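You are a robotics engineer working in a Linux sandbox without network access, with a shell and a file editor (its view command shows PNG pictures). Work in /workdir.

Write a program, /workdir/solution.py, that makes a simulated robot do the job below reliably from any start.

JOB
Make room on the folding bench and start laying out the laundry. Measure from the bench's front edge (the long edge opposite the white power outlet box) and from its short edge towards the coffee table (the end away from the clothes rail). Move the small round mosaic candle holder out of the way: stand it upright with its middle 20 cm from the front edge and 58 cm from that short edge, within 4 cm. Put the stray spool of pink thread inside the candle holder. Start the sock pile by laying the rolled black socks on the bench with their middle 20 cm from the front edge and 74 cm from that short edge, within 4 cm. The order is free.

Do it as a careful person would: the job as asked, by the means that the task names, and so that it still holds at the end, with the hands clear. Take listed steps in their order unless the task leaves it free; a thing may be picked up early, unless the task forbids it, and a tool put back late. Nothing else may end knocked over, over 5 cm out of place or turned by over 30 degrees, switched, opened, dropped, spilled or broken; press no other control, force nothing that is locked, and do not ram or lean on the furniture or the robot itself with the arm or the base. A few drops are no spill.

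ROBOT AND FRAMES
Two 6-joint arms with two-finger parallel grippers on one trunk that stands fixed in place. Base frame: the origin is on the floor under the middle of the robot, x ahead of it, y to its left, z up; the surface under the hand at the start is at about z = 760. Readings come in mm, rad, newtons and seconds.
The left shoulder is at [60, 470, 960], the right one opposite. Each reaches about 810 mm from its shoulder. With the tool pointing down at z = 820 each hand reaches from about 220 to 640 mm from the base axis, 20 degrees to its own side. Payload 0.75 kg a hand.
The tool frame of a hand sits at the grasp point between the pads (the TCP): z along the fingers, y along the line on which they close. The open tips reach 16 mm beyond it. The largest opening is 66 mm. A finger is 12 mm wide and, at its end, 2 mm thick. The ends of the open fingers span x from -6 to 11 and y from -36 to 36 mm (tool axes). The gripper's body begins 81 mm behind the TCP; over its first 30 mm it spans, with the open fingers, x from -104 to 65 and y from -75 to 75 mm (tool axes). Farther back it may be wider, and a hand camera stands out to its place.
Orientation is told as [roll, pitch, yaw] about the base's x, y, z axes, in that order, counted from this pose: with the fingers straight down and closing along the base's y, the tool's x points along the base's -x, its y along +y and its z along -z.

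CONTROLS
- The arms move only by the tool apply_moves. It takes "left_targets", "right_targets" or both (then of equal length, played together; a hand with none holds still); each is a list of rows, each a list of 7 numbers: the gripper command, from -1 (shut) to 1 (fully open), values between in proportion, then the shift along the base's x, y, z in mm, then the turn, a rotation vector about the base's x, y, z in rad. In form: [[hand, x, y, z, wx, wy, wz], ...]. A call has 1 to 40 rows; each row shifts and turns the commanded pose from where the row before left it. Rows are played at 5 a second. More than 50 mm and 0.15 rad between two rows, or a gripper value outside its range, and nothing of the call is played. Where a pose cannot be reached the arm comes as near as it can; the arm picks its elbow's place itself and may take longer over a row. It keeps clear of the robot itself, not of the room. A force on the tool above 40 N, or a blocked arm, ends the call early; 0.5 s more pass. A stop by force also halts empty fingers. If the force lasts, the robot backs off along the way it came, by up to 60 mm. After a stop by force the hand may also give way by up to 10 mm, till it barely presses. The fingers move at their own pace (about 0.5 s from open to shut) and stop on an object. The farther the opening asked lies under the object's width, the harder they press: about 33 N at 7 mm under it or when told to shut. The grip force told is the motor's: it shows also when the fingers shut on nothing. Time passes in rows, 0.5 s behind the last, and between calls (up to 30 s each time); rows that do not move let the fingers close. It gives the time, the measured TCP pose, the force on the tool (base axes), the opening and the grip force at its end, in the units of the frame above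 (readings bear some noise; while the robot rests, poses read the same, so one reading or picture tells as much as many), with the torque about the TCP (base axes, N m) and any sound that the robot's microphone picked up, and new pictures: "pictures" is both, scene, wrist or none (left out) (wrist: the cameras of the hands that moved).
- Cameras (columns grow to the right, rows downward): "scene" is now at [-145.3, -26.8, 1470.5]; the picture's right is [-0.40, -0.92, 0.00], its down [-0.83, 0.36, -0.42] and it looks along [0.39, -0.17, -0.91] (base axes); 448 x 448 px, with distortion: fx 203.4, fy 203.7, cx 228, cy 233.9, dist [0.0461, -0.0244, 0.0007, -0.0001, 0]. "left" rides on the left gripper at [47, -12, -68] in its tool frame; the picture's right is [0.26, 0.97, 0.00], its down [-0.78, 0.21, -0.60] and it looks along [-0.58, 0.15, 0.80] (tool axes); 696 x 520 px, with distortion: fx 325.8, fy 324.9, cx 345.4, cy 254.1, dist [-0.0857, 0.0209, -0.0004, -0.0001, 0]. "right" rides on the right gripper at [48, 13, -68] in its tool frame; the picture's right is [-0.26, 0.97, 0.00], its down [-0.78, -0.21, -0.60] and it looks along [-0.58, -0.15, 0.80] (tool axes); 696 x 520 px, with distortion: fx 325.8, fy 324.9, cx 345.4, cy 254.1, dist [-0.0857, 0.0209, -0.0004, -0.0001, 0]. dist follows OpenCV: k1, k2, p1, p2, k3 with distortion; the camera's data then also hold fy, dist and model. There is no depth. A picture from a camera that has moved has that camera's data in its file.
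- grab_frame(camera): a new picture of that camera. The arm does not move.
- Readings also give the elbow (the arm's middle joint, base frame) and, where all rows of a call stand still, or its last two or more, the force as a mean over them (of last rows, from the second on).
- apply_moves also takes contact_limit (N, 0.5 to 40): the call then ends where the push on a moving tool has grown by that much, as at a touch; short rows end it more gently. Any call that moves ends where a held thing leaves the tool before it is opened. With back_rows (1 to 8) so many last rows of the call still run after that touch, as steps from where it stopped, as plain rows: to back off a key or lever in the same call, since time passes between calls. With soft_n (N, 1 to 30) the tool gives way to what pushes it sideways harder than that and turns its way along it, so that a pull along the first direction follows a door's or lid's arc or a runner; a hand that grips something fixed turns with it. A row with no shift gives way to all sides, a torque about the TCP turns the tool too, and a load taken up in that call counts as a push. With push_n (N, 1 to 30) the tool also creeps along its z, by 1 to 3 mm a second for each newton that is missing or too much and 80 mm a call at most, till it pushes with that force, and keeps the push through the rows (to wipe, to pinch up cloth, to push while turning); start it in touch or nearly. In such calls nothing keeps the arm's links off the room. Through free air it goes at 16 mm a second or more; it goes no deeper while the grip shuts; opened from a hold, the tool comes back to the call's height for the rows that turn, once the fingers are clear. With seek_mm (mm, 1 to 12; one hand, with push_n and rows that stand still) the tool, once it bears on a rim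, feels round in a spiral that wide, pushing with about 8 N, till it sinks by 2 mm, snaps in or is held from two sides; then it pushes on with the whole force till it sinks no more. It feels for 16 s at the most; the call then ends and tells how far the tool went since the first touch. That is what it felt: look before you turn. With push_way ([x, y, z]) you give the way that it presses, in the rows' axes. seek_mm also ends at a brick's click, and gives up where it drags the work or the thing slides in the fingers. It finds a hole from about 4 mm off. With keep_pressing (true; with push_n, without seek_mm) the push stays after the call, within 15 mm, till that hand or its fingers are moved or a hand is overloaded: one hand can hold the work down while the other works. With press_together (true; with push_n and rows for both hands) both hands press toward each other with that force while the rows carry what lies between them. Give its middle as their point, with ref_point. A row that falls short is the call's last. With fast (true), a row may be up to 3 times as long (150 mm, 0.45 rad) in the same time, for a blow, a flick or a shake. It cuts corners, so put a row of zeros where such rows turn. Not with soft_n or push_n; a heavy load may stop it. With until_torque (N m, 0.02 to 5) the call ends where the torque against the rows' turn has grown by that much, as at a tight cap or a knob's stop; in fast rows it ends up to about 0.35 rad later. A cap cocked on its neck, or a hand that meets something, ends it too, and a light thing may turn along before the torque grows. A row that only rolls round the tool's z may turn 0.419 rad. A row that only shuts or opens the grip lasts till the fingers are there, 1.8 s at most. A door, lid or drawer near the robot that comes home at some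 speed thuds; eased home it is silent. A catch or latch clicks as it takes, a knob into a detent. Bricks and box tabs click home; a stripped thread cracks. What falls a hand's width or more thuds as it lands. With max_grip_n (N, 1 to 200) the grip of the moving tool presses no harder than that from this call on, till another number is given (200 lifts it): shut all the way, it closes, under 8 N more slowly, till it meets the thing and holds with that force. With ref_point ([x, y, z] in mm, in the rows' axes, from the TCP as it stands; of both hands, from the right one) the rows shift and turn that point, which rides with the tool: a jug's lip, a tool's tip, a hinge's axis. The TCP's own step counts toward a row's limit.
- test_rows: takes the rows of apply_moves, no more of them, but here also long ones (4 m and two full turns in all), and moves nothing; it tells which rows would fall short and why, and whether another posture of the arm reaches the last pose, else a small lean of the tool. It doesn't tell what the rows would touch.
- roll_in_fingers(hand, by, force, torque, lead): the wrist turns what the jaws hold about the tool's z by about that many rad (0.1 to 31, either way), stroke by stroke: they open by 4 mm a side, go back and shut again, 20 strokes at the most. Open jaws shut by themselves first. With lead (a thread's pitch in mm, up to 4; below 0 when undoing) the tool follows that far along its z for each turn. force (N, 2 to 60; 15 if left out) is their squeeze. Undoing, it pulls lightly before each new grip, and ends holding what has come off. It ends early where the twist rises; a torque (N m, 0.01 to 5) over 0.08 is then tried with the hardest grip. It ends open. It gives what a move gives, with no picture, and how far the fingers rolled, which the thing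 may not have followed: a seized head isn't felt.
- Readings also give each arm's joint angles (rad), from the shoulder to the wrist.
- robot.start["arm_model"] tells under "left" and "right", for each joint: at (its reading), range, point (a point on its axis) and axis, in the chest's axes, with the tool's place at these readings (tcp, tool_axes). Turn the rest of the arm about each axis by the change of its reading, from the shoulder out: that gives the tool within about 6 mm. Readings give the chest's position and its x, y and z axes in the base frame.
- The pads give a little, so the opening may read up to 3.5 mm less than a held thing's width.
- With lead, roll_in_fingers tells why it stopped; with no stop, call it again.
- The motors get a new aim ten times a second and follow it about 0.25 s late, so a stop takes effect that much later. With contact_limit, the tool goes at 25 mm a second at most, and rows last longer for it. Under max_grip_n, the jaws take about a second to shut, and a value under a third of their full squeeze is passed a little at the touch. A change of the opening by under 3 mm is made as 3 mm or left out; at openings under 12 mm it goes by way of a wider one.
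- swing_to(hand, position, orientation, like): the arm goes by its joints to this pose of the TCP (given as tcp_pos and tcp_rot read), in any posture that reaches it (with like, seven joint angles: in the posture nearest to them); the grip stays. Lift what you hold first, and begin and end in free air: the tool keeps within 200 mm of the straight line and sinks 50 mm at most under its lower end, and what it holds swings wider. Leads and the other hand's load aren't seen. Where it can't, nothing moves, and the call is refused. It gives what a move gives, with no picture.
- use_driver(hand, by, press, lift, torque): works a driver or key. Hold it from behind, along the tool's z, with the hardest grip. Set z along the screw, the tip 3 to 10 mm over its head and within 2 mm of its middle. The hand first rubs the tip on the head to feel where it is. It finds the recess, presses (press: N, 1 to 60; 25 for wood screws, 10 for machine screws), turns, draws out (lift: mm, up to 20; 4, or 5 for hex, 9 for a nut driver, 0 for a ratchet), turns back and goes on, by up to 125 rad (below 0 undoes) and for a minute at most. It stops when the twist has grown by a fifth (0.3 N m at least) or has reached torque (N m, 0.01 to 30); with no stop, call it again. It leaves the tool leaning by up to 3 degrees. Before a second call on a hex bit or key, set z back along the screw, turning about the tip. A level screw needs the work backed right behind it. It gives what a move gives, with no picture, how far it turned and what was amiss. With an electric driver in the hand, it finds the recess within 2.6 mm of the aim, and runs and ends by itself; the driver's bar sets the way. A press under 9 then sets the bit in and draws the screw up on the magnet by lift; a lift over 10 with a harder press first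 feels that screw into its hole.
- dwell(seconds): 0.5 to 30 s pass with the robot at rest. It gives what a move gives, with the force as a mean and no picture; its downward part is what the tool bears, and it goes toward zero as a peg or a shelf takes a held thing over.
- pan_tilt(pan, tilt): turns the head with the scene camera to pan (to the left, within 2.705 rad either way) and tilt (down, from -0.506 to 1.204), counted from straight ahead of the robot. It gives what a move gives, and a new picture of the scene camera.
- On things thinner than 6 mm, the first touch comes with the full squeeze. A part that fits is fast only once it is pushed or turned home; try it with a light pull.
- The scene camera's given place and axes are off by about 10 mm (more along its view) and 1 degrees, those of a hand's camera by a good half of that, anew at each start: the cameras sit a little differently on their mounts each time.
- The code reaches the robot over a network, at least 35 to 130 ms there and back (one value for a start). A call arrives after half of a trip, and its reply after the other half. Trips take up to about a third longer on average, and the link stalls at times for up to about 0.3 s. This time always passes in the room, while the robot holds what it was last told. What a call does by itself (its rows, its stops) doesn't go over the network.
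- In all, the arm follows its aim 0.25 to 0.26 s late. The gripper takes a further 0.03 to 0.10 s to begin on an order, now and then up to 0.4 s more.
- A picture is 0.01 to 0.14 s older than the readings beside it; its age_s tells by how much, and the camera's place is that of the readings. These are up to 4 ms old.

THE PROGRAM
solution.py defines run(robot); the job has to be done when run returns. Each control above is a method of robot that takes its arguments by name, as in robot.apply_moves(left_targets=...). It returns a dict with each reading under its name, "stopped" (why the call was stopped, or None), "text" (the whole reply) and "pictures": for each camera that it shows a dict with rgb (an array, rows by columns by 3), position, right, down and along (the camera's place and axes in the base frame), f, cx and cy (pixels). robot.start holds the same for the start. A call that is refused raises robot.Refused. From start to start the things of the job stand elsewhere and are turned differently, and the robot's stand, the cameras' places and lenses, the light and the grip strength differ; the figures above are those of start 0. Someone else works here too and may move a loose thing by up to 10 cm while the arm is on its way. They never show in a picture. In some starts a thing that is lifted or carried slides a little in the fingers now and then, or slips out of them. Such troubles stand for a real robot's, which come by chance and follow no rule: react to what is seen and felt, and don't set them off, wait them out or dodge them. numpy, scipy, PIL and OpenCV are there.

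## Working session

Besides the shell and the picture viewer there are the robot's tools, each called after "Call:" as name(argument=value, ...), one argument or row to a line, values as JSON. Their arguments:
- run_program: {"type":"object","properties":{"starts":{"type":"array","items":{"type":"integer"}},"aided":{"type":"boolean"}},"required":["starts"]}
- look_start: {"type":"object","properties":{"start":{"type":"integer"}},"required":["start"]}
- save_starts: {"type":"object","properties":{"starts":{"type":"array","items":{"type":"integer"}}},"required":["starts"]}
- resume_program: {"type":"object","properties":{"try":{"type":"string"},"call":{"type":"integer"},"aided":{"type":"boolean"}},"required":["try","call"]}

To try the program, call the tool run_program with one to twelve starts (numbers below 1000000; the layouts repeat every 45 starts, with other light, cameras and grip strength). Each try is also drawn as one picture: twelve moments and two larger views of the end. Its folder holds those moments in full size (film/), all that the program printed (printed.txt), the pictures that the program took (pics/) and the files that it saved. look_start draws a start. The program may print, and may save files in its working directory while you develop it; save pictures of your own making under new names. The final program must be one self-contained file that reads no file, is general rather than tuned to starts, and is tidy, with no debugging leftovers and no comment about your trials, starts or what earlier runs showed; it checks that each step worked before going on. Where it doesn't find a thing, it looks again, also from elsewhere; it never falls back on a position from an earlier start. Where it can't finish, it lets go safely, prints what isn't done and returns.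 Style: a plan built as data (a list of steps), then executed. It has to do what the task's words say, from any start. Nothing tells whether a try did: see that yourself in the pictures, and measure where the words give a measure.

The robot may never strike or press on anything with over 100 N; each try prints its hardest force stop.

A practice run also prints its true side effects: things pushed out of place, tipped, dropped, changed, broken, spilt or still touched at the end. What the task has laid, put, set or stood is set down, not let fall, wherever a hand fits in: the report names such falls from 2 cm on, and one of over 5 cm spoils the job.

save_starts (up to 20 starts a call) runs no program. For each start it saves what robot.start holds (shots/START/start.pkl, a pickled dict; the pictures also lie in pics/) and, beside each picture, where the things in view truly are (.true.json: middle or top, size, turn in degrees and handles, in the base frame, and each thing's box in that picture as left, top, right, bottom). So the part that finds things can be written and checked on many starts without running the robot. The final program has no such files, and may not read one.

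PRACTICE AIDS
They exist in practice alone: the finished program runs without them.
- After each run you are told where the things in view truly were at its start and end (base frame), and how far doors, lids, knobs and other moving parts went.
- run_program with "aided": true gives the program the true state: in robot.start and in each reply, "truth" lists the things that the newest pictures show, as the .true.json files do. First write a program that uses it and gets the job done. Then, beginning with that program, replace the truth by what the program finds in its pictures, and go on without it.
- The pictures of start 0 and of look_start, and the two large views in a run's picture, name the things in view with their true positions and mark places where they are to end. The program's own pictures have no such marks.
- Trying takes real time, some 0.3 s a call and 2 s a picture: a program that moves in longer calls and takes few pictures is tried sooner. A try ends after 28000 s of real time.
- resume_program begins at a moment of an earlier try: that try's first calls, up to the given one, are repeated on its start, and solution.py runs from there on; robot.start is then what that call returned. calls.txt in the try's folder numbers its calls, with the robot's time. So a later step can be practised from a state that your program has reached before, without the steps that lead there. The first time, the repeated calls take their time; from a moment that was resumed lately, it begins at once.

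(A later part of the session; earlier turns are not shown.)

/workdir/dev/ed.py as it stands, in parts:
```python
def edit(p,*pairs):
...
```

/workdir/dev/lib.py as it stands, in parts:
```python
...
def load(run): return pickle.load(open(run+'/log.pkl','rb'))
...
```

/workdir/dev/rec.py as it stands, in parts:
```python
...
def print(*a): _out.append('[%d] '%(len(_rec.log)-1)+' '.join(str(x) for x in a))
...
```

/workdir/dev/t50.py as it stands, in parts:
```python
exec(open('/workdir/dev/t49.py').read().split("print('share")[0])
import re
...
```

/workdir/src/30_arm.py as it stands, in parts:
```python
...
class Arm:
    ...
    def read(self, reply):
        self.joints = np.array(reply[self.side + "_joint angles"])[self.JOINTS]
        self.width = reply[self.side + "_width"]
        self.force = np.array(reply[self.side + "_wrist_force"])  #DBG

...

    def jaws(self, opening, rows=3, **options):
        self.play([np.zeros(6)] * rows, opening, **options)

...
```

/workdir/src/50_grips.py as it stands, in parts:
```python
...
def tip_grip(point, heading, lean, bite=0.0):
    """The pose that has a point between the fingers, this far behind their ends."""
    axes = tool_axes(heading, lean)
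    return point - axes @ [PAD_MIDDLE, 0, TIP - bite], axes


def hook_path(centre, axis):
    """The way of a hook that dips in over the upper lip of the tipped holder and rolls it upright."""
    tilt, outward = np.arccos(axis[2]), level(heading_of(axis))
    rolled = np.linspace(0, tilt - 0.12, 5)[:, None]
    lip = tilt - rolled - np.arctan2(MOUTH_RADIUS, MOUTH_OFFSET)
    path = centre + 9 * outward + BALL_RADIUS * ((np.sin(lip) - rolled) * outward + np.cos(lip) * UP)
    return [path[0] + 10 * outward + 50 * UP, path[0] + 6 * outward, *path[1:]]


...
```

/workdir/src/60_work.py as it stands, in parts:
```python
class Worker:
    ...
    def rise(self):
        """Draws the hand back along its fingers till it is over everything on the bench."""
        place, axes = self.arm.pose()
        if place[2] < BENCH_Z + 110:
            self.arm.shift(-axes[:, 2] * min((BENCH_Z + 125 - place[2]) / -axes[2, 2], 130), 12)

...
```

```bash
cd /workdir && head -c 29000 src/60_work.py
```

```text
class Worker:
    """Does the steps of the plan with the right hand, and keeps track of where things were last seen."""

    HEAD_VIEWS = np.array([(-1.3, 1.2), (-1.3, 0.6), (-0.8, 0.9), (-0.1, 0.7), (-0.3, 1.2)])
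    BARE_SPOTS = [(700, 120), (600, 150), (800, 100), (500, 150)]
    WORK_SPOT = (800, 150)

    def __init__(self, robot):
        self.robot = robot
        self.arm, self.idle_arm = Arm(robot, "right"), Arm(robot, "left")
        self.bench = self.eye = self.view = self.held = self.grip_pose = None
        self.head_pictures = []
        self.camera_seated = False
        self.places, self.axes = {}, {}

    # Moving about

    def bearing(self, place):
        return heading_of(place - self.arm.shoulder)

    def easiest(self, options, poses, cost, others=None):
        """Of several ways to do something, the one whose poses strain the arm least and keep off other things."""
        strains = [cost(*option) + sum(self.arm.strain(*pose) + crowding(pose, others or {}) for pose in poses(*option))
                   for option in options]
        print("easiest", np.array(options[int(np.argmin(strains))]), round(min(strains), 1))  #DBG
        if min(strains) > 40:
            raise Trouble("a place is out of reach")
        return options[int(np.argmin(strains))]

    def hover(self, place, height, swing=0.0):
        """Brings the hand's camera to where it sees a place well."""
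        heading = self.bearing(place)

        def poses(back, lean):
            axes = tool_axes(heading, lean) @ turn(-swing * UP)
            return [(np.r_[place[:2], BENCH_Z + height] - back * level(heading), axes)]

        options = [((height - 60) * np.tan(lean + ahead), lean)
                   for lean in np.arange(0, 1.0, 0.15) for ahead in (0, 0.2)]
        best = self.easiest(options, poses, lambda back, lean: lean + back / 100)
        self.rise()
        self.arm.move(*poses(*best)[0], OPEN, step=40)

    def rise(self):
        """Draws the hand back along its fingers till it is over everything on the bench."""
        place, axes = self.arm.pose()
        if place[2] < BENCH_Z + 110:
            self.arm.shift(-axes[:, 2] * min((BENCH_Z + 125 - place[2]) / -axes[2, 2], 130), 12)

    def clear_hands(self):
        self.rise()
        self.arm.move(np.array([300.0, -300.0, 1080.0]), tool_axes(0.5), OPEN, step=40)
        if self.idle_arm.pose()[0][1] < 400:
            self.idle_arm.move(np.array([330.0, 450.0, 1060.0]), tool_axes(0), step=40)

    def hands_are_clear(self):
        return self.arm.pose()[0][2] > 1060 and self.idle_arm.pose()[0][1] > 400

    # Looking

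    def measure_bench(self):
        """Looks over the bench with the head camera, from slightly other angles each time."""
        for pan, tilt in self.HEAD_VIEWS - 0.02 * len(self.head_pictures):
            self.head_pictures.append(self.robot.pan_tilt(pan=float(pan), tilt=float(tilt))["pictures"]["scene"])
        self.bench = find_bench(self.head_pictures)

    def bench_is_measured(self):
        return self.bench is not None

    def seat_camera(self):
        """Finds how the hand's camera sits, by the fingers as they show against the wood."""
        self.eye, pictures = Eye(self.arm, self.bench), []
        for spot in self.BARE_SPOTS:
            self.hover(self.bench.point(*spot), 170)
            pictures.append(self.eye.picture())
            if self.eye.find_mount(pictures):
                self.camera_seated = True
                self.look(picture=pictures[-1])
                return

    def camera_is_seated(self):
        return self.camera_seated

    def look(self, sought=None, picture=None):
        """Notes the things that the hand's camera shows, and tells whether the sought one, even fallen, is there."""
        picture = picture or self.eye.picture()
        self.eye.note_edge(self.eye.view(picture))
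        view = self.eye.view(picture)
        near = view.drop(view.position + view.rays([view.lens[0, 2], 150])[0], BENCH_Z + 40)
        area = near, min(1.2 * np.linalg.norm(near - view.position), 320), self.bench
        seen = set()
        for name in RINGS:
            top = name != self.held and find_top(view, name, *area)
            found = None
            if top and not self.is_in_holder(name, top[0]):
                centre, scale, share = top
                sight = (centre - view.position) @ view.axes / scale
                found = self.eye.note_top(name, sight) if share > 0.7 else centre, UP
                view = self.eye.view(picture)
            elif name == sought:
                found = FALLEN[name](view, *area)
            if found and not self.is_in_holder(name, found[0]):
                self.places[name], self.axes[name] = found
                seen.add(name)
        found = self.held != SOCKS and find_socks(view, *area)
        if found and not self.is_in_holder(SOCKS, found[0]):
            self.places[SOCKS], self.axes[SOCKS] = found
            seen.add(SOCKS)
        self.view = view
        print("seen", *[(n, self.places[n].round(), err(n, self.places[n]), *([self.axes[n]] if n != SOCKS and self.axes[n][2] < 1 else [])) for n in seen])  #DBG
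        return sought in seen

    def is_in_holder(self, name, place):
        return name != HOLDER and self.is_near(HOLDER, place, 40)

    def is_upright(self, name):
        return self.axes[name][2] == 1

    def is_near(self, name, place, distance):
        return name in self.places and apart(self.places[name], place) < distance

    def others(self, name):
        return {other: place for other, place in self.places.items() if other != name}

    def sweep(self, near):
        """Takes the camera over all of the bench that is within reach, nearest spots first, pausing at each."""
        spots = self.arm.spots_in_range(150)
        for spot in sorted(spots[self.bench.holds(spots, -30)], key=lambda spot: apart(spot, near)):
            self.hover(spot, 210)
            yield

    def survey(self):
        """Looks over the bench till each of the things has been seen."""
        for _ in self.sweep(self.bench.point(*self.WORK_SPOT)):
            self.look()
            if self.all_are_seen():
                return

    def all_are_seen(self):
        return len(self.places) == len(HANDLING)

    def find(self, name):
        """Looks for a thing where it was last seen and then all over, and ends hovering over it."""
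        def is_there():
            self.hover(self.places[name], 150)
            return self.look(name)

        if name in self.places and is_there():
            return self.places[name]
        for _ in self.sweep(self.places.get(name, self.bench.point(*self.WORK_SPOT))):
            if self.look(name) and is_there():
                return self.places[name]
        self.places.pop(name, None)
        raise Trouble(f"the {name} cannot be found")

    # Handling

    def pick(self, name, grip, stages):
        """Closes in on a thing along the fingers, with a look at each stage, and grips it."""
        for back, opening in stages:
            aim, axis = self.places[name], self.axes[name]
            place, axes = grip(aim)
            self.arm.move(place - back * axes[:, 2], axes, opening, step=25)
            if not (self.look(name) and self.is_near(name, aim, 6 + back / 5) and abs(axis @ self.axes[name]) > 0.9):
                raise Trouble(f"the {name} is no longer where it was")
        self.grasp(name, *grip(self.places[name]))

    def grasp(self, name, place, axes):
        """Makes the last move in, once more if the soft joints miss it, and shuts the fingers."""
        self.arm.move(place, axes, step=9, touching=True)
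        if 3.5 < self.arm.miss(place) < 9:
            self.arm.move(place, axes, touching=True)
        print("GRASP")  #DBG
        snap(self, "at grip")  #DBG
        if self.arm.miss(place) > 9:
            raise Trouble(f"the fingers do not get round the {name}")
        self.arm.jaws(0, rows=5, max_grip_n=HANDLING[name].squeeze)
        self.held, self.grip_pose = name, self.arm.pose()
        self.check_grip()

    def check_grip(self):
        if self.arm.width < HANDLING[self.held].least_width:
            raise Trouble(f"the {self.held} is not in the fingers")

    def carry(self, pose, end, angles=np.arange(-2.0, 2.1, 0.25)):
        """Takes the held thing low over the bench; gives the hand's pose that would set it down."""
        start = self.places[self.held]
        end = np.r_[end[:2], start[2]]
        via, lift = route(self.held, start, end, self.others(self.held))
        part = apart(start, via) / (apart(start, via) + apart(via, end) + 1e-6)
        legs = [(via + lift * UP, part), (end + lift * UP, 1), (end, 1)]

        def poses(angle):
            return [carried(pose, start, point, share * angle) for point, share in legs]

        angle, = self.easiest(np.c_[angles], poses, lambda angle: 0.3 * angle ** 2,
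                              self.others(self.held))
        print("route", via, lift)  #DBG
        self.arm.move(pose[0] + lift * UP, self.arm.pose()[1], step=12)
        snap(self, "lifted")  #DBG
        self.check_grip()
        for waypoint in poses(angle)[:-1]:
            self.arm.move(*waypoint, step=24)
            self.check_grip()
        snap(self, "carried")  #DBG
        self.places[self.held] = end
        return poses(angle)[-1]

    def set_down(self, place, axes):
        """Lowers the held thing till it rests, lets go and backs off, flatter than slanted fingers point."""
        self.arm.lower(place, axes, np.arange(14.0, -2 if self.held == SOCKS else -16, -3))
        snap(self, "down")  #DBG
        name, self.held = self.held, None
        self.arm.jaws(HANDLING[name].release_width, max_grip_n=200)
        snap(self, "open")  #DBG
        self.arm.shift(-20 * unit(axes[:, 2] * [1, 1, 0.55]), 4)
        snap(self, "backed")  #DBG
        self.rise()

    def let_go(self):
        """After a mishap: sets down what is still held, and gets the hand out from among the things."""
        if self.held:
            snap(self, "mishap")  #DBG
            place, axes = self.arm.pose()
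            lift = (place - self.grip_pose[0]) * UP
            holding = self.arm.width >= HANDLING[self.held].least_width
            if holding and lift[2] > CARRY_HEIGHT + 15:
                place, axes = self.grip_pose[0] + lift, self.grip_pose[1]
                self.arm.move(place, axes, step=24)
            self.places[self.held] = np.r_[place[:2], self.places[self.held][2]]
            if holding:
                self.set_down(place - lift, axes)
            self.held = None
        self.rise()

    # The job

    def is_at(self, name, *spot):
        """Whether a thing is seen, upright, well within the tolerance of its spot on the bench."""
        goal = self.bench.point(*spot)
        return self.is_near(name, goal, 60) and apart(self.find(name), goal) < 25 and (
            name == SOCKS or self.is_upright(name))

    def stand_holder(self, name, *spot):
        mouth = self.find(name)
        if not self.is_upright(name):
            self.right_holder()
            return
        goal = free_spot(name, self.bench.point(*spot), 12, self.others(name))
        options = [(self.bearing(mouth) + swing, side, slant) for swing in np.arange(-2.0, 2.1, 0.25)
                   for side in (-1, 1) for slant in np.arange(0.58, 1.0, 0.06)]
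        azimuth, side, slant = self.easiest(options, lambda *way: [wall_grip(mouth, *way)],
                                            lambda *way: 90 * (way[2] - 0.58) ** 2)
        self.pick(name, lambda top: wall_grip(top, azimuth, side, slant), [(65, 40), (36, 26 - 16 * slant)])
        hanging = self.arm.pose()[0], wall_grip(mouth, azimuth, side, RELEASE_SLANT)[1]
        self.set_down(*self.carry(hanging, goal))

    def right_holder(self):
        """Looks round the tipped holder for its mouth, and rolls it back onto its foot with the shut fingers."""
        for ahead, swing in ((0, 0), (50, -1.7), (50, 1.7), (-50, 0)):
            ball = self.places[HOLDER]
            self.hover(ball + ahead * level(self.bearing(ball)), 150, swing)
            if self.look(HOLDER) and self.axes[HOLDER] @ unit(self.view.position - ball) > 0.42:
                break
        else:
            del self.places[HOLDER]
            raise Trouble("the mouth of the tipped candle holder does not show")
        if self.axes[HOLDER][2] > 0.85:
            return
        path, heading = hook_path(self.places[HOLDER], self.axes[HOLDER]), self.bearing(ball)

        def poses(lean):
            return [tip_grip(point, heading, lean, 12) for point in path]

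        first, *rest = poses(*self.easiest(np.arange(-0.4, 0.9, 0.1)[:, None], poses, lambda lean: 40 * lean ** 2))
        self.arm.move(*first, 0)
        for pose in rest:
            self.arm.move(*pose, step=6, touching=True)
            snap(self, "hook")  #DBG
        self.places[HOLDER] = path[-1]

    def stand_spool(self):
        """Takes the lying spool by its waist with slanted fingers, swings it upright and stands it on bare wood."""
        middle, along, others = self.places[SPOOL], heading_of(self.axes[SPOOL]), self.others(SPOOL)
        spot = free_spot(HOLDER, self.bench.point(*self.WORK_SPOT), 60, others) + HEIGHT[SPOOL] / 2 * UP

        def poses(heading, lean, swing):
            return [tip_grip(middle, heading, lean, 7), tip_grip(spot + CARRY_HEIGHT * UP, heading + swing / 2, 0, 7),
                    tip_grip(spot, heading + swing, lean - np.sign(lean) * np.pi / 2, 7)]

        options = [(along + flip, lean, swing) for flip in (0, np.pi) for lean in (-0.75, -0.6, 0.6, 0.75)
                   for swing in np.arange(-2.0, 2.1, 0.25)]
        heading, lean, swing = self.easiest(options, poses, lambda _, lean, swing: swing ** 2 - 9 * abs(lean), others)
        (place, axes), _, upright = poses(heading, lean, swing)
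        for back in (100, 25):
            self.arm.move(place - back * axes[:, 2], axes, step=25)
        self.grasp(SPOOL, place, axes)
        self.carry(tip_grip(middle, heading, 0, 7), spot, [swing / 2])
        self.arm.move(upright[0] + CARRY_HEIGHT * UP, upright[1])
        self.set_down(*upright)

    def put_spool(self):
        if not self.is_upright(HOLDER):
            raise Trouble("the candle holder is not upright")
        top, mouth = self.find(SPOOL), self.places[HOLDER]
        if not self.is_upright(SPOOL):
            self.stand_spool()
            return
        heading = self.bearing(top)
        lean, = self.easiest(np.arange(0, 1.1, 0.1)[:, None],
                             lambda lean: [tip_grip(place + 30 * UP, self.bearing(place), lean) for place in (top, mouth)],
                             lambda lean: 10 * lean)
        self.pick(SPOOL, lambda top: tip_grip(top - SPOOL_BITE * UP, heading, lean), [(50, 60), (20, 48)])
        top, (place, axes) = self.places[SPOOL], self.arm.pose()
        self.places[SPOOL] = top - axes[:, 1] * ((top - place) @ axes[:, 1])
        print("in hand", (top - place) @ axes)  #DBG
        mouth = self.places[HOLDER]
        place, axes = self.carry((place, axes), mouth + 85 * level(heading_of(top - mouth)))
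        hold = place - self.places[SPOOL]
        above = HEIGHT[SPOOL] + 20
        self.arm.move(np.r_[place[:2], (mouth + hold)[2] + above], axes, step=20)
        self.arm.move(mouth + hold + above * axes[:, 2] / axes[2, 2] - 42 * axes[:, 1], axes, step=20)
        if not (self.look(HOLDER) and self.is_upright(HOLDER) and self.is_near(HOLDER, mouth, 25)):
            raise Trouble("the candle holder is no longer where it was")
        self.check_grip()
        level_with_rim = self.places[HOLDER] + hold
        self.arm.move(level_with_rim + above * UP, axes, step=15)
        snap(self, "over")  #DBG
        tips_clear = SPOOL_BITE + 1.5 + 5 * np.sin(lean)
        if self.arm.lower(level_with_rim, axes, [50, 41, 31, 19, tips_clear]) > tips_clear + 10:
            self.arm.move(level_with_rim + above * UP, axes, step=8)
            raise Trouble("the spool does not go into the candle holder")
        snap(self, "in")  #DBG
        for height in tips_clear + np.array([0, 5, 10]):
            self.arm.move(level_with_rim + height * UP, axes, touching=True)
            self.arm.jaws(32)
            self.arm.jaws(18)
            if self.arm.width < 21:
                break
        self.held = None
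        del self.places[SPOOL]
        snap(self, "released")  #DBG
        self.rise()

    def spool_is_in(self):
        mouth = self.find(HOLDER)
        elsewhere = SPOOL in self.places and not self.is_in_holder(SPOOL, self.places[SPOOL])
        return self.is_upright(HOLDER) and not elsewhere and shows_spool(self.view, mouth)

    def lay_socks(self, name, *spot):
        middle = self.find(name)
        goal = free_spot(name, self.bench.point(*spot), 12, self.others(name))

        def grip(middle, heading, lean):
            along = self.axes[name] * (self.axes[name] @ level(heading))
            return tip_grip(middle - 15 * UP, heading_of(along), lean)

        options = [(heading_of(flip * self.axes[name]), lean) for flip in (-1, 1) for lean in np.arange(-0.6, 0.7, 0.1)]
        way = self.easiest(options, lambda *way: [grip(middle, *way)], lambda _, lean: 10 * lean ** 2, self.others(name))
        self.pick(name, lambda middle: grip(middle, *way), [(100, OPEN), (60, OPEN)])
        self.set_down(*self.carry(self.arm.pose(), goal))
```

```bash
cd /workdir && tail -c +29001 src/60_work.py; cat src/70_plan.py; cat dev/build.sh dev/bdrop.sh dev/drop.py dev/rec.py dev/ed.py dev/w.sh dev/o.sh
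```

```text
Step = namedtuple("Step", "words act check arguments attempts needs")

CLEAR = Step("take the hands away", Worker.clear_hands, Worker.hands_are_clear, (), 2, None)
MEASURE = Step("measure the bench", Worker.measure_bench, Worker.bench_is_measured, (), 3, None)
CALIBRATE = Step("calibrate the hand camera", Worker.seat_camera, Worker.camera_is_seated, (), 2, MEASURE)
SURVEY = Step("see all three things", Worker.survey, Worker.all_are_seen, (), 1, CALIBRATE)
JOB = [
    Step("stand the candle holder in its place", Worker.stand_holder, Worker.is_at, (HOLDER, 580, 200), 5, CALIBRATE),
    Step("put the spool into the candle holder", Worker.put_spool, Worker.spool_is_in, (), 5, CALIBRATE),
    Step("lay the socks in their place", Worker.lay_socks, Worker.is_at, (SOCKS, 740, 200), 5, CALIBRATE),
]
# A step whose check holds is passed over, so the second round only mends what is undone or was disturbed.
PLAN = [CLEAR, MEASURE, CALIBRATE, SURVEY, *JOB, *JOB, CLEAR]


def carry_out(worker, step):
    """Does a step over till its check holds, and tells whether it does."""
    for attempt in range(step.attempts + 1):
        try:
            worker.let_go()
            if step.check(worker, *step.arguments):
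                return True
            if attempt < step.attempts:
                print("STEP", step.words)  #DBG
                step.act(worker, *step.arguments)
        except (Trouble, worker.robot.Refused) as trouble:
            print(f"While trying to {step.words}: {trouble}")
    return False


def run(robot):
    worker, done = Worker(robot), {}
    for step in PLAN:
        done[step] = (step.needs is None or done[step.needs]) and carry_out(worker, step)
    undone = [step.words for step in done if not done[step]]
    print("Not done: " + "; ".join(undone) if undone else "All done.")
cd /workdir; cat src/*.py dev/rec.py > solution.py && python3 -c "import solution"
cd /workdir; (cat src/*.py dev/rec.py dev/drop.py; echo "DROP=$1"; echo "PLAN=[CLEAR,MEASURE,CALIBRATE,SURVEY,*[JOB[i] for i in $2]]") > solution.py && python3 -c "import solution"

# practice harness: lays the spool on its side once (opens the fingers low over the bench while moving)
_carry=Worker.carry
_state={}
def _carry2(self,pose,end,*a):
    if self.held==DROP and not _state.get(id(self)):
        _state[id(self)]=1
        rng=np.random.default_rng(int(abs(pose[0]).sum()*10))
        p,ax=self.arm.pose()
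        self.arm.move(p+28*UP,ax,step=12)
        part=rng.uniform(0.15,0.9); way=(np.r_[end[:2],0]-np.r_[self.places[DROP][:2],0])
        self.arm.move(p+28*UP+way*part,turn(level(rng.uniform(0,6.3))*(.55 if DROP==SPOOL else 0))@turn(UP*rng.uniform(-.5,.5))@pose[1],step=24)
        self.arm.play([np.r_[unit(way)*20,0,0,0]]*2,45 if DROP==SPOOL else 25)
        self.arm.jaws(0)
        raise Trouble('practice drop')
    return _carry(self,pose,end,*a)
Worker.carry=_carry2

import pickle
np.set_printoptions(precision=2,suppress=True,linewidth=200)
class Rec:
    def __init__(s,robot):
        s.r=robot; s.log=[('start',{},robot.start)]; s.start=robot.start; s.Refused=robot.Refused; s.last=robot.start
    def __getattr__(s,n):
        f=getattr(s.r,n)
        def g(**k):
            o=f(**k); s.log.append((n,k,o)); s.last=o
            return o
        return g
    def save(s): pickle.dump(s.log,open('log.pkl','wb'))
import builtins
_out=[]
def print(*a): _out.append('[%d] '%(len(_rec.log)-1)+' '.join(str(x) for x in a))
_run=run
def run(robot):
    global _rec
    _rec=Rec(robot); _out.clear()
    try: _run(_rec)
    finally:
        _rec.save(); open('out.txt','w').write('\n'.join(_out).replace('np.float64','').replace('array','')+'\n')
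def _tr(n):
    for _,_,o in reversed(_rec.log):
        for t in o.get('truth',[]):
            if t['name'].endswith(n): return t
def err(n,p):
    t=_tr(n)
    return None if t is None else (p[:2]-t['centre'][:2]).round()
def snap(w,tag):
    if 'truth' not in w.robot.start: return
    w.eye.picture();print('SNAP',tag,'w',w.arm.width,'tcp',w.arm.pose()[0].round(),*[(t['centre'],t.get('tilt')) for t in map(_tr,(HOLDER,SPOOL,SOCKS)) if t])
def edit(p,*pairs):
    p='/workdir/src/'+p;s=open(p).read()
    for a,b in pairs:
        if isinstance(a,tuple):
            i=s.index(a[0]);j=s.index(a[1],i) if a[1] else len(s);s=s[:i]+b+s[j:]
        else:
            assert s.count(a)==1,(p,a,s.count(a));s=s.replace(a,b)
    open(p,'w').write(s)
cd /workdir; grep -HE "While|Not done" runs/$1_*/out.txt | sed 's/While trying to//; s/put the spool into the candle holder/SPOOL/; s/stand the candle holder in its place/HOLDER/; s/lay the socks in their place/SOCKS/; s/.out.txt//' | cut -c10-140; echo all done: $(grep -l "All done" runs/$1_*/out.txt | wc -l)
for d in runs/$1_*; do echo -n "${d#*start}:$(grep STEP $d/out.txt | awk '{printf substr($3,1,2) "."}') "; done; echo
#!/bin/bash
# o.sh run lo hi [grep -v pattern]
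awk -F'[][]' -v lo=$2 -v hi=$3 '$2>=lo && $2<=hi' /workdir/runs/$1/out.txt | grep -vE "${4:-zzzz}" | sed 's/  */ /g; s/\[ /[/g; s/\. / /g; s/\.\]/]/g; s/\.0,/,/g; s/\.0\]/]/g;s/ \]/]/g' | cut -c1-170
```

```bash
cd /workdir && bash dev/o.sh 019_start55 15 32; python3 - <<'E'
import pickle
L=pickle.load(open('runs/019_start55/log.pkl','rb'))
for i in (24,25,26,27):
    n,k,o=L[i]
    print(i,n,{a:(len(b) if isinstance(b,list) else b) for a,b in k.items()}); print(o['text'][:900]); print('--')
E
```

```text
[15] seen ('candle holder', ([435., -5., 828]), ([9., -3]))
[16] move [452 6 827] [0.4 -1.1 0.5] [-0 -0 -0] q [0.98 0.78 1.26 -0.48 0.67 -0.73] F [-12.4 -18.2 3.5] w 17.1
[16] GRASP
[17] SNAP at grip w 17.1 tcp [453 5 827] ([426, -2, 794], 0) ([547, -150, 781], 0) ([269, -166, 781], None)
[19] move [453 5 854] [-1.7 -3.5 -0.7] [-0.01 0 -0] q [0.98 0.73 1.26 -0.45 0.72 -0.77] F [-1.4 -1.5 -10.1] w 2.8
[20] move [313 -276 854] [-0.7 5 -6.8] [0 -0.01 0.02] q [0.54 -0.04 2.64 -1.16 -0.21 -0.74] F [10.8 7.8 -5.4] w 2.8
[22] While trying to stand the candle holder in its place: practice drop
[23] SNAP mishap w 0.0 tcp [294 -308 849] ([301, -285, 794], 0) ([547, -150, 781], 0) ([269, -166, 781], None)
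[24] move [276 -329 885] [-0.6 1 -0.6] [0.01 0.01 -0] q [0.31 -0.39 2.78 -1.97 -0.38 -0.07] F [10.9 6.3 -1.8] w 0.0
[24] easiest [0 0] 0.0
[25] While trying to stand the candle holder in its place: the arm fell short of a place
[25] easiest [0 0] 0.0
[26] While trying to stand the candle holder in its place: the arm fell short of a place
[26] easiest [0 0] 0.0
[27] While trying to stand the candle holder in its place: the arm fell short of a place
[27] easiest [0 0] 0.0
[28] While trying to stand the candle holder in its place: the arm fell short of a place
[28] easiest [0 0] 0.0
[29] While trying to stand the candle holder in its place: the arm fell short of a place
[29] easiest [0 0] 0.0
[30] While trying to stand the candle holder in its place: the arm fell short of a place
[30] easiest [0 0] 0.0
[31] While trying to stand the candle holder in its place: the arm fell short of a place
[31] easiest [0 0] 0.0
[32] While trying to stand the candle holder in its place: the arm fell short of a place
[32] easiest [0 0] 0.0
24 apply_moves {'right_targets': 5}
t: 35.5
left_tcp_pos: [326.2, 446.8, 1049.4]
left_tcp_rot: [0.019, 0.0, -0.001]
left_wrist_force: [5.4, -0.4, -0.3]
left_ft_torque: [0.01, 0.01, 0.0]
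left_width: 66.1
left_grasp_force: 0.1
left_joint angles: [0.101, -0.3, 0.0, 1.922, -0.019, 1.524, 0.101]
left_elbow: [28.1, 473.1, 1264.0]
right_tcp_pos: [277.6, -328.8, 884.6]
right_tcp_rot: [-0.675, 0.026, 2.487]
right_wrist_force: [10.9, 6.3, -1.8]
right_ft_torque: [-0.24, -0.21, -0.18]
right_width: 0.0
right_grasp_force: 25.8
right_joint angles: [0.312, -0.389, 0.0, 2.784, -1.974, -0.375, -0.075]
right_elbow: [4.1, -488.0, 1259.8]
right joints allow a turn about the tool's z of: [3.142, -2.967]
chest position: [0.1, 0.1, 960.1]
chest axes: [[1.0, 0.0, 0.0], [0.0, 1.0, 0.0], [0.0, 0.0, 1.0]]
head pan, tilt: [-0.3, 1.199]
--
25 apply_moves {'right_targets': 19}
t: 37.5
left_tcp_pos: [326.2, 446.8, 1049.5]
left_tcp_rot: [0.019, 0.0, -0.001]
left_wrist_force: [3.7, -0.3, -1.3]
left_ft_torque: [-0.01, 0.0, -0.01]
left_width: 66.1
left_grasp_force: 0.1
left_joint angles: [0.101, -0.3, 0.0, 1.922, -0.019, 1.524, 0.101]
left_elbow: [28.1, 473.1, 1264.0]
right_tcp_pos: [281.0, -320.9, 889.9]
right_tcp_rot: [-0.461, -0.166, 1.888]
right_wrist_force: [-8.9, -7.3, -2.9]
right_ft_torque: [0.22, -0.31, -0.04]
right_width: 65.8
right_grasp_force: 0.1
right_joint angles: [0.569, -0.377, 0.0, 2.653, -3.058, -0.382, 1.789]
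right_elbow: [14.2, -500.0, 1261.0]
right hand out of reach, approached as far as the arm can: row 7 (row 7: joint 4 at its end (1 is at the shoulder); short by 3.0 mm and 0.105 rad)
right joints allow a turn about the tool's z of: [1.222, -4.712]
chest position: [0.1, 0.1, 960.1]
chest axes: [[1.0, 0.0, 0.0], [0.0, 1.0, 0.0], [0.0, 0.0, 1.0
--
26 apply_moves {'right_targets': 13}
t: 38.3
left_tcp_pos: [326.2, 446.8, 1049.6]
left_tcp_rot: [0.019, 0.0, -0.001]
left_wrist_force: [2.8, -0.1, -0.4]
left_ft_torque: [-0.01, -0.03, 0.05]
left_width: 66.1
left_grasp_force: 0.1
left_joint angles: [0.101, -0.3, 0.0, 1.922, -0.019, 1.524, 0.101]
left_elbow: [28.1, 473.1, 1264.0]
right_tcp_pos: [281.9, -320.4, 890.3]
right_tcp_rot: [-0.433, -0.18, 1.848]
right_wrist_force: [-9.7, -4.4, -3.0]
right_ft_torque: [0.09, -0.34, 0.1]
right_width: 65.8
right_grasp_force: 0.1
right_joint angles: [0.567, -0.367, 0.0, 2.635, -3.054, -0.408, 1.827]
right_elbow: [15.9, -498.0, 1261.0]
right hand out of reach, approached as far as the arm can: row 1 (row 1: joint 4 at its end (1 is at the shoulder); short by 3.0 mm and 0.052 rad)
right joints allow a turn about the tool's z of: [1.222, -4.887]
chest position: [0.1, 0.1, 960.1]
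chest axes: [[1.0, 0.0, 0.0], [0.0, 1.0, 0.0], [0.0, 0.0, 1.0]]
--
27 apply_moves {'right_targets': 13}
t: 39.2
left_tcp_pos: [326.2, 446.8, 1049.6]
left_tcp_rot: [0.019, -0.002, 0.0]
left_wrist_force: [3.1, 0.5, -0.9]
left_ft_torque: [-0.01, -0.05, 0.03]
left_width: 66.1
left_grasp_force: 0.1
left_joint angles: [0.101, -0.302, 0.0, 1.922, -0.019, 1.524, 0.101]
left_elbow: [28.1, 473.1, 1264.0]
right_tcp_pos: [283.2, -320.1, 889.6]
right_tcp_rot: [-0.401, -0.189, 1.801]
right_wrist_force: [-10.7, -5.0, -2.5]
right_ft_torque: [0.14, -0.37, 0.03]
right_width: 65.8
right_grasp_force: 0.1
right_joint angles: [0.567, -0.349, 0.0, 2.615, -3.065, -0.438, 1.883]
right_elbow: [21.0, -494.9, 1261.9]
right hand out of reach, approached as far as the arm can: row 1 (row 1: joint 4 at its end (1 is at the shoulder); short by 2.0 mm and 0.052 rad)
right joints allow a turn about the tool's z of: [1.222, -4.887]
chest position: [0.1, 0.1, 960.1]
chest axes: [[1.0, 0.0, 0.0], [0.0, 1.0, 0.0], [0.0, 0.0, 1
--
```

```bash
cd /workdir && bash dev/o.sh 019_start57 20 100 "edge|note|hull"
```

```text
[21] move [374 -79 853] [-2.9 -0.9 -2.6] [-0.01 0.01 0] q [0.67 0.6 1.53 0.65 1.07 -0.21] F [-2.3 -1.8 -11.8] w 3.4
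[22] move [334 -185 853] [-0.1 1.5 0.1] [0.01 -0 0] q [0.52 0.25 2.18 1 0.71 -0.38] F [13.4 7.5 -8.2] w 3.4
[24] While trying to stand the candle holder in its place: practice drop
[25] SNAP mishap w 0.0 tcp [323 -222 854] ([325, -216, 798], 41) ([548, -180, 781], 0) ([302, -114, 781], None)
[26] move [325 -245 885] [-1.5 0.4 0.9] [0 0.01 -0] q [0.36 0.07 2.29 0.89 0.84 -0.39] F [2.4 3 -8.8] w 0.0
[26] STEP stand the candle holder in its place
[26] easiest [0 0] 0.0
[27] move [323 -222 910] [-1.2 -0.3 -0.8] [-0 0 -0.01] q [0.75 0.13 1.94 -0.03 1.1 0.02] F [-10.7 -11.4 -2.8] w 65.9
[28] seen ('thread spool', ([549., -175., 801]), ([1., 5])) ('candle holder', ([326., -214., 798]), ([1., 2]), ([0.44, -0.49, 0.75]))
[28] easiest [0 0] 0.0
[29] move [326 -214 910] [-0.3 -1 0.3] [0 -0 0] q [0.76 0.15 1.91 -0.04 1.1 0] F [-11.9 -11.6 -2.8] w 65.9
[30] seen ('thread spool', ([549., -175., 801]), ([1., 5])) ('candle holder', ([325., -214., 798]), ([0., 2]), ([0.45, -0.49, 0.75])) ('rolled socks', ([299., -117., 783]
[30] easiest [-0] 0.0
[31] move [346 -231 888] [-0 0.4 -0.1] [-0 -0 0] q [0.69 0.2 1.92 -0.04 1.04 -0.06] F [0.6 0.9 7.5] w 0.0
[32] move [343 -228 838] [2 3 1.7] [-0 -0.01 -0] q [0.71 0.29 1.97 -0.04 0.89 -0.04] F [3.8 2.1 6.9] w 0.0
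[33] SNAP hook w 0.0 tcp [345 -225 840] ([325, -216, 798], 41) ([548, -180, 781], 0) ([302, -114, 781], None)
[34] move [331 -215 839] [2.7 1.6 1.1] [0 -0.01 -0] q [0.75 0.29 1.97 -0.04 0.89 0] F [11 9.2 -5.9] w 0.0
[35] SNAP hook w 0.0 tcp [334 -214 840] ([324, -211, 798], 35) ([548, -180, 781], 0) ([302, -114, 781], None)
[36] move [324 -207 839] [1.8 1.3 1.2] [0 -0.01 -0] q [0.78 0.29 1.97 -0.04 0.89 0.03] F [8.6 7.7 0.1] w 0.0
[37] SNAP hook w 0.0 tcp [325 -206 840] ([310, -197, 796], 5) ([548, -180, 781], 0) ([302, -114, 781], None)
[38] move [316 -199 838] [5 -3.2 2.3] [-0 -0.01 -0] q [0.8 0.29 1.97 -0.04 0.89 0.05] F [1.9 -6.8 11.7] w 0.0
[39] SNAP hook w 0.0 tcp [321 -202 840] ([308, -195, 794], 0) ([548, -180, 781], 0) ([302, -114, 781], None)
[40] move [309 -191 836] [6.5 -3.5 5] [-0 -0.01 -0] q [0.82 0.29 1.97 -0.04 0.89 0.07] F [-0.2 -9.8 14.6] w 0.0
[41] SNAP hook w 0.0 tcp [315 -194 841] ([302, -189, 794], 1) ([548, -180, 781], 0) ([302, -114, 781], None)
[42] move [315 -194 885] [-0.9 -0.1 -2.7] [-0.01 0 -0] q [0.83 0.21 1.92 -0.04 1.03 0.08] F [-1 -1.4 -12.5] w 0.0
[42] STEP stand the candle holder in its place
[42] easiest [0 0] 0.0
[43] move [306 -193 910] [0.2 -0.3 0.9] [0.01 -0 0.01] q [0.84 0.15 1.9 -0.03 1.1 -0] F [-1 -1.5 -12.8] w 65.5
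[44] seen ('candle holder', ([329., -207., 798]), ([3., 6]), ([0., 0., 0])) ('rolled socks', ([299., -118., 783]), ([-3., -4]))
[44] easiest [0 0] 0.0
[45] move [329 -207 910] [0.2 0.1 0.4] [-0 0.01 -0.01] q [0.77 0.17 1.87 -0.03 1.12 0.01] F [-12.9 -12 -4] w 65.5
[46] seen ('thread spool', ([548., -176., 801]), ([-0., 4])) ('candle holder', ([358., -216., 798]), ([11., 12]), ([0., 0., 0])) ('rolled socks', ([298., -118., 783]), ([
[46] easiest [0 0] 0.7
[47] move [396 -184 910] [-0.7 0.6 2.7] [0.01 -0.01 0] q [0.7 0.36 1.59 -0.03 1.2 1.7] F [-15.2 -12.8 -3.5] w 65.5
[48] seen ('candle holder', ([366., -207., 798]), ([-10., -7]), ([0., 0., 0]))
[48] easiest [0 0] 0.7
[49] While trying to stand the candle holder in its place: the arm fell short of a place
[49] STEP stand the candle holder in its place
[49] easiest [0 0] 0.0
[50] move [366 -207 910] [-1.4 0.8 -8.2] [0.02 -0.03 -0] q [0.71 0.24 1.8 -0.04 1.08 0.02] F [14.1 12.9 -2.9] w 65.5
[51] seen ('thread spool', ([547., -176., 801]), ([-1., 4])) ('candle holder', ([393., -218., 798]), ([9., 10]), ([0., 0., 0])) ('rolled socks', ([299., -119., 783]), ([-
[51] easiest [0 0] 0.0
[52] move [393 -218 910] [0.1 -1 1] [0 -0 0] q [0.64 0.29 1.7 -0.03 1.17 0] F [-15.1 -10.6 -3.7] w 65.5
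[53] seen ('thread spool', ([547., -175., 801]), ([-1., 5])) ('candle holder', ([415., -236., 798]), ([6., 7]), ([0., 0., 0])) ('rolled socks', ([300., -119., 783]), ([-2
[53] easiest [0 0] 0.7
[54] move [456 -209 910] [0.1 -0.3 2.3] [0.02 -0 0] q [0.57 0.46 1.42 -0.02 1.26 1.7] F [-17.9 -11.3 -4.7] w 65.5
[55] seen ('thread spool', ([547., -173., 801]), ([-1., 7])) ('candle holder', ([470., -269., 798]), ([35., -44]), ([0., 0., 0]))
[55] easiest [0 0] 0.9
[56] While trying to stand the candle holder in its place: the arm fell short of a place
[56] STEP stand the candle holder in its place
[56] easiest [0 0] 0.0
[57] move [470 -269 910] [2.1 -0 -10.3] [0.01 -0.03 -0.01] q [0.45 0.41 1.55 -0.04 1.16 0.02] F [20.1 10.6 -2.9] w 65.5
[58] seen ('candle holder', ([486., -295., 798]), ([2., 3]), ([0., 0., 0]))
[58] easiest [0 0] 0.0
[59] move [486 -295 910] [-0.3 0.2 0.4] [0.01 -0 -0] q [0.39 0.42 1.49 -0.03 1.24 0.01] F [-20.4 -7.4 -4.5] w 65.5
[60] seen ('candle holder', ([504., -315., 798]), ([10., 9]), ([0., 0., 0]))
[60] easiest [18.24 0] 1.0
[61] move [534 -304 910] [-0.3 0.6 1.8] [0.01 -0.01 0] q [0.33 0.55 1.27 -0.02 1.33 1.7] F [-21.4 -8.1 -4.4] w 65.5
[62] seen ('candle holder', ([550., -352., 798]), ([42., -35]), ([0., 0., 0]))
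[62] easiest [32.85 0.15] 1.2
[63] While trying to stand the candle holder in its place: the arm fell short of a place
[63] STEP stand the candle holder in its place
[63] easiest [0 0] 0.1
[64] move [550 -352 910] [0.8 0.4 9] [-0 -0.01 -0] q [0.23 0.56 1.23 -0.04 1.36 0.02] F [18.1 3.2 -5.4] w 65.5
[65] seen ('thread spool', ([547., -171., 801]), ([-1., 9])) ('candle holder', ([596., -358., 798]), ([41., 27]), ([0., 0., 0]))
[65] easiest [13.6 0.15] 0.4
[66] move [583 -360 910] [0.3 -0.1 2.1] [0 0 0] q [0.2 0.57 1.24 -0.03 1.2 0.01] F [4.7 2 5.6] w 65.5
[67] seen ('candle holder', ([620., -379., 798]), ([27., 13]), ([0., 0., 0]))
[67] easiest [43.47 0.45] 1.6
[68] move [626 -378 910] [0.2 -0.1 1.9] [0.02 -0.01 0.01] q [0.15 0.52 1.39 -0.01 0.78 1.69] F [6 0 5.3] w 65.7
[69] seen ('candle holder', ([664., -418., 798]), ([40., -35]), ([0., 0., 0]))
[69] easiest [68.42 0.45] 1.9
[70] While trying to stand the candle holder in its place: the arm fell short of a place
[70] STEP stand the candle holder in its place
[70] easiest [49.17 0.3] 0.8
[71] move [615 -422 910] [1.1 -0 -11.3] [0.01 -0.04 -0.01] q [0.08 0.55 1.36 -0.04 0.91 0.02] F [21 1.9 -4] w 65.5
[72] seen ('candle holder', ([661., -448., 798]), ([29., 8]), ([0., 0., 0]))
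[72] easiest [49.17 0.3] 0.8
[73] move [612 -450 910] [-0.8 -1.1 -0.9] [-0.01 -0.01 -0] q [0.03 0.53 1.34 -0.04 0.98 0.02] F [-2.3 -0.4 -12.9] w 65.5
[74] seen ('candle holder', ([669., -468., 798]), ([46., 18]), ([0., 0., 0]))
[74] easiest [68.42 0.45] 1.9
[75] move [651 -468 910] [-0.1 0.5 2] [0.01 -0.02 0.01] q [-0.01 0.58 1.3 -0.01 0.82 1.69] F [-18.8 -0.3 -1.1] w 65.7
[76] seen ('candle holder', ([662., -474., 798]), ([15., 1]), ([0., 0., 0]))
[76] easiest [68.42 0.45] 1.9
[77] While trying to stand the candle holder in its place: the arm fell short of a place
[77] STEP stand the candle holder in its place
[77] easiest [49.17 0.3] 0.8
[78] move [613 -474 910] [-0.4 -0 8.3] [0 -0.02 -0.01] q [-0.01 0.52 1.33 -0.04 0.99 0.03] F [27.1 -0.6 -2] w 65.5
[79] seen ('candle holder', ([677., -492., 798]), ([54., 17]), ([0., 0., 0]))
[79] easiest [43.47 0.45] 0.9
[80] move [633 -490 910] [0.5 -0.4 0.3] [-0 0.01 0] q [-0.04 0.53 1.37 -0.04 0.81 0.01] F [6.8 0 4.8] w 65.5
[81] seen ('thread spool', ([869., -560., 801]), ([321., -380])) ('candle holder', ([700., -515., 798]), ([50., 12]), ([0., 0., 0]))
[81] easiest [61.57 0.6] 2.1
[82] move [688 -514 910] [0.2 0 4.5] [0.01 -0.02 0.01] q [-0.08 0.64 1.24 -0.01 0.66 1.69] F [-24.9 1.8 -2.6] w 65.7
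[83] seen ('candle holder', ([705., -506., 798]), ([12., 15]), ([0., 0., 0]))
[83] easiest [92.67 0.6] 2.3
[84] While trying to stand the candle holder in its place: the arm fell short of a place
[84] STEP stand the candle holder in its place
[84] easiest [68.42 0.45] 1.1
[85] move [637 -502 910] [-0.1 -1.2 10.1] [0.01 -0.02 -0.01] q [-0.06 0.52 1.36 -0.03 0.81 0.03] F [24.6 -2.4 -3.5] w 65.5
[86] seen ('candle holder', ([705., -532., 798]), ([52., 9]), ([0., 0., 0]))
[86] easiest [68.42 0.45] 1.1
[87] move [637 -525 910] [-0.4 -0.1 -0.2] [-0 0 0.01] q [-0.1 0.55 1.34 -0.03 0.81 0] F [-22 2.5 -3.3] w 65.5
[88] seen ('candle holder', ([698., -554., 798]), ([47., 10]), ([0., 0., 0]))
[88] easiest [61.57 0.6] 2.2
[89] move [686 -553 910] [0 0.1 2] [0.01 -0.02 0.01] q [-0.14 0.65 1.22 -0.01 0.67 1.68] F [-15.7 1.7 -1] w 65.7
[90] seen ('candle holder', ([706., -548., 798]), ([16., 13]), ([0., 0., 0]))
[90] easiest [92.67 0.6] 2.3
[91] While trying to stand the candle holder in its place: the arm fell short of a place
[91] STEP stand the candle holder in its place
[91] easiest [68.42 0.45] 1.1
[92] move [638 -540 910] [-0.2 -1.4 10.9] [0 -0.02 -0.01] q [-0.13 0.54 1.33 -0.04 0.82 0.03] F [19.4 -3.3 -4.3] w 65.5
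[93] seen ('candle holder', ([705., -574., 798]), ([54., 6]), ([0., 0., 0]))
[93] easiest [68.42 0.45] 1.1
[94] move [637 -564 910] [-1.5 1.1 -1.8] [0 0 0] q [-0.16 0.56 1.32 -0.03 0.82 0.01] F [-21.7 5.1 -2.4] w 65.5
[95] seen ('candle holder', ([722., -588., 798]), ([75., 14]), ([0., 0., 0]))
[95] easiest [92.67 0.6] 2.4
[96] move [680 -581 910] [2.1 -1.1 6.4] [0.01 -0.03 0.01] q [-0.19 0.64 1.22 -0 0.67 1.68] F [-23.4 4.2 -0.8] w 65.5
[97] seen
[97] easiest [92.67 0.6] 2.4
[98] While trying to stand the candle holder in its place: the arm fell short of a place
[98] Not done: stand the candle holder in its place
```

```bash
cd /workdir && python3 - <<'E'
import sys; sys.path.insert(0,'/workdir/dev')
from ed import edit
edit('30_arm.py',("""    def jaws(self,""","""    def unwind(self):
        \"\"\"Swings back into the first posture if the wrist has flipped over, which straight moves cannot undo.\"\"\"
        if self.joints[4] < 0.1:
            position, orientation, like = (self.robot.start[f"{self.side}_{reading}"]
                                           for reading in ("tcp_pos", "tcp_rot", "joint angles"))
            self.read(self.robot.swing_to(hand=self.side, position=position, orientation=orientation, like=like))
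            self.lead = np.zeros(6)

    def jaws(self,"""))
edit('60_work.py',("""            self.held = None
        self.rise()

    # The job""","""            self.held = None
        self.rise()
        self.arm.unwind()

    # The job"""),
("((0, 0), (50, -1.7), (50, 1.7), (-50, 0))","((0, 0), (50, -1.7), (-50, 0), (50, 1.7))"),
("tip_grip(point, heading, lean, 12)","tip_grip(point, heading, lean, 18)"))
edit('50_grips.py',("path = centre + 9 * outward","path = centre + 10 * outward"))
E
sh dev/bdrop.sh HOLDER "(0,)"; python3 -c "
import pickle
s=pickle.load(open('/workdir/runs/019_start55/log.pkl','rb'))[0][2]
print(type(s['right_tcp_pos']),s['right_tcp_pos'],s['right_tcp_rot'],s['right_joint angles'])"; ls runs | tail -12
```

```text
<class 'list'> [333.8, -341.3, 1108.4] [-0.004, 0.009, 0.001] [0.44, -0.171, 0.0, 1.6, 0.0, 1.723, 0.436]
018_start49
018_start50
018_start51
018_start52
019_start53
019_start54
019_start55
019_start56
019_start57
019_start58
019_start59
019_start60
```

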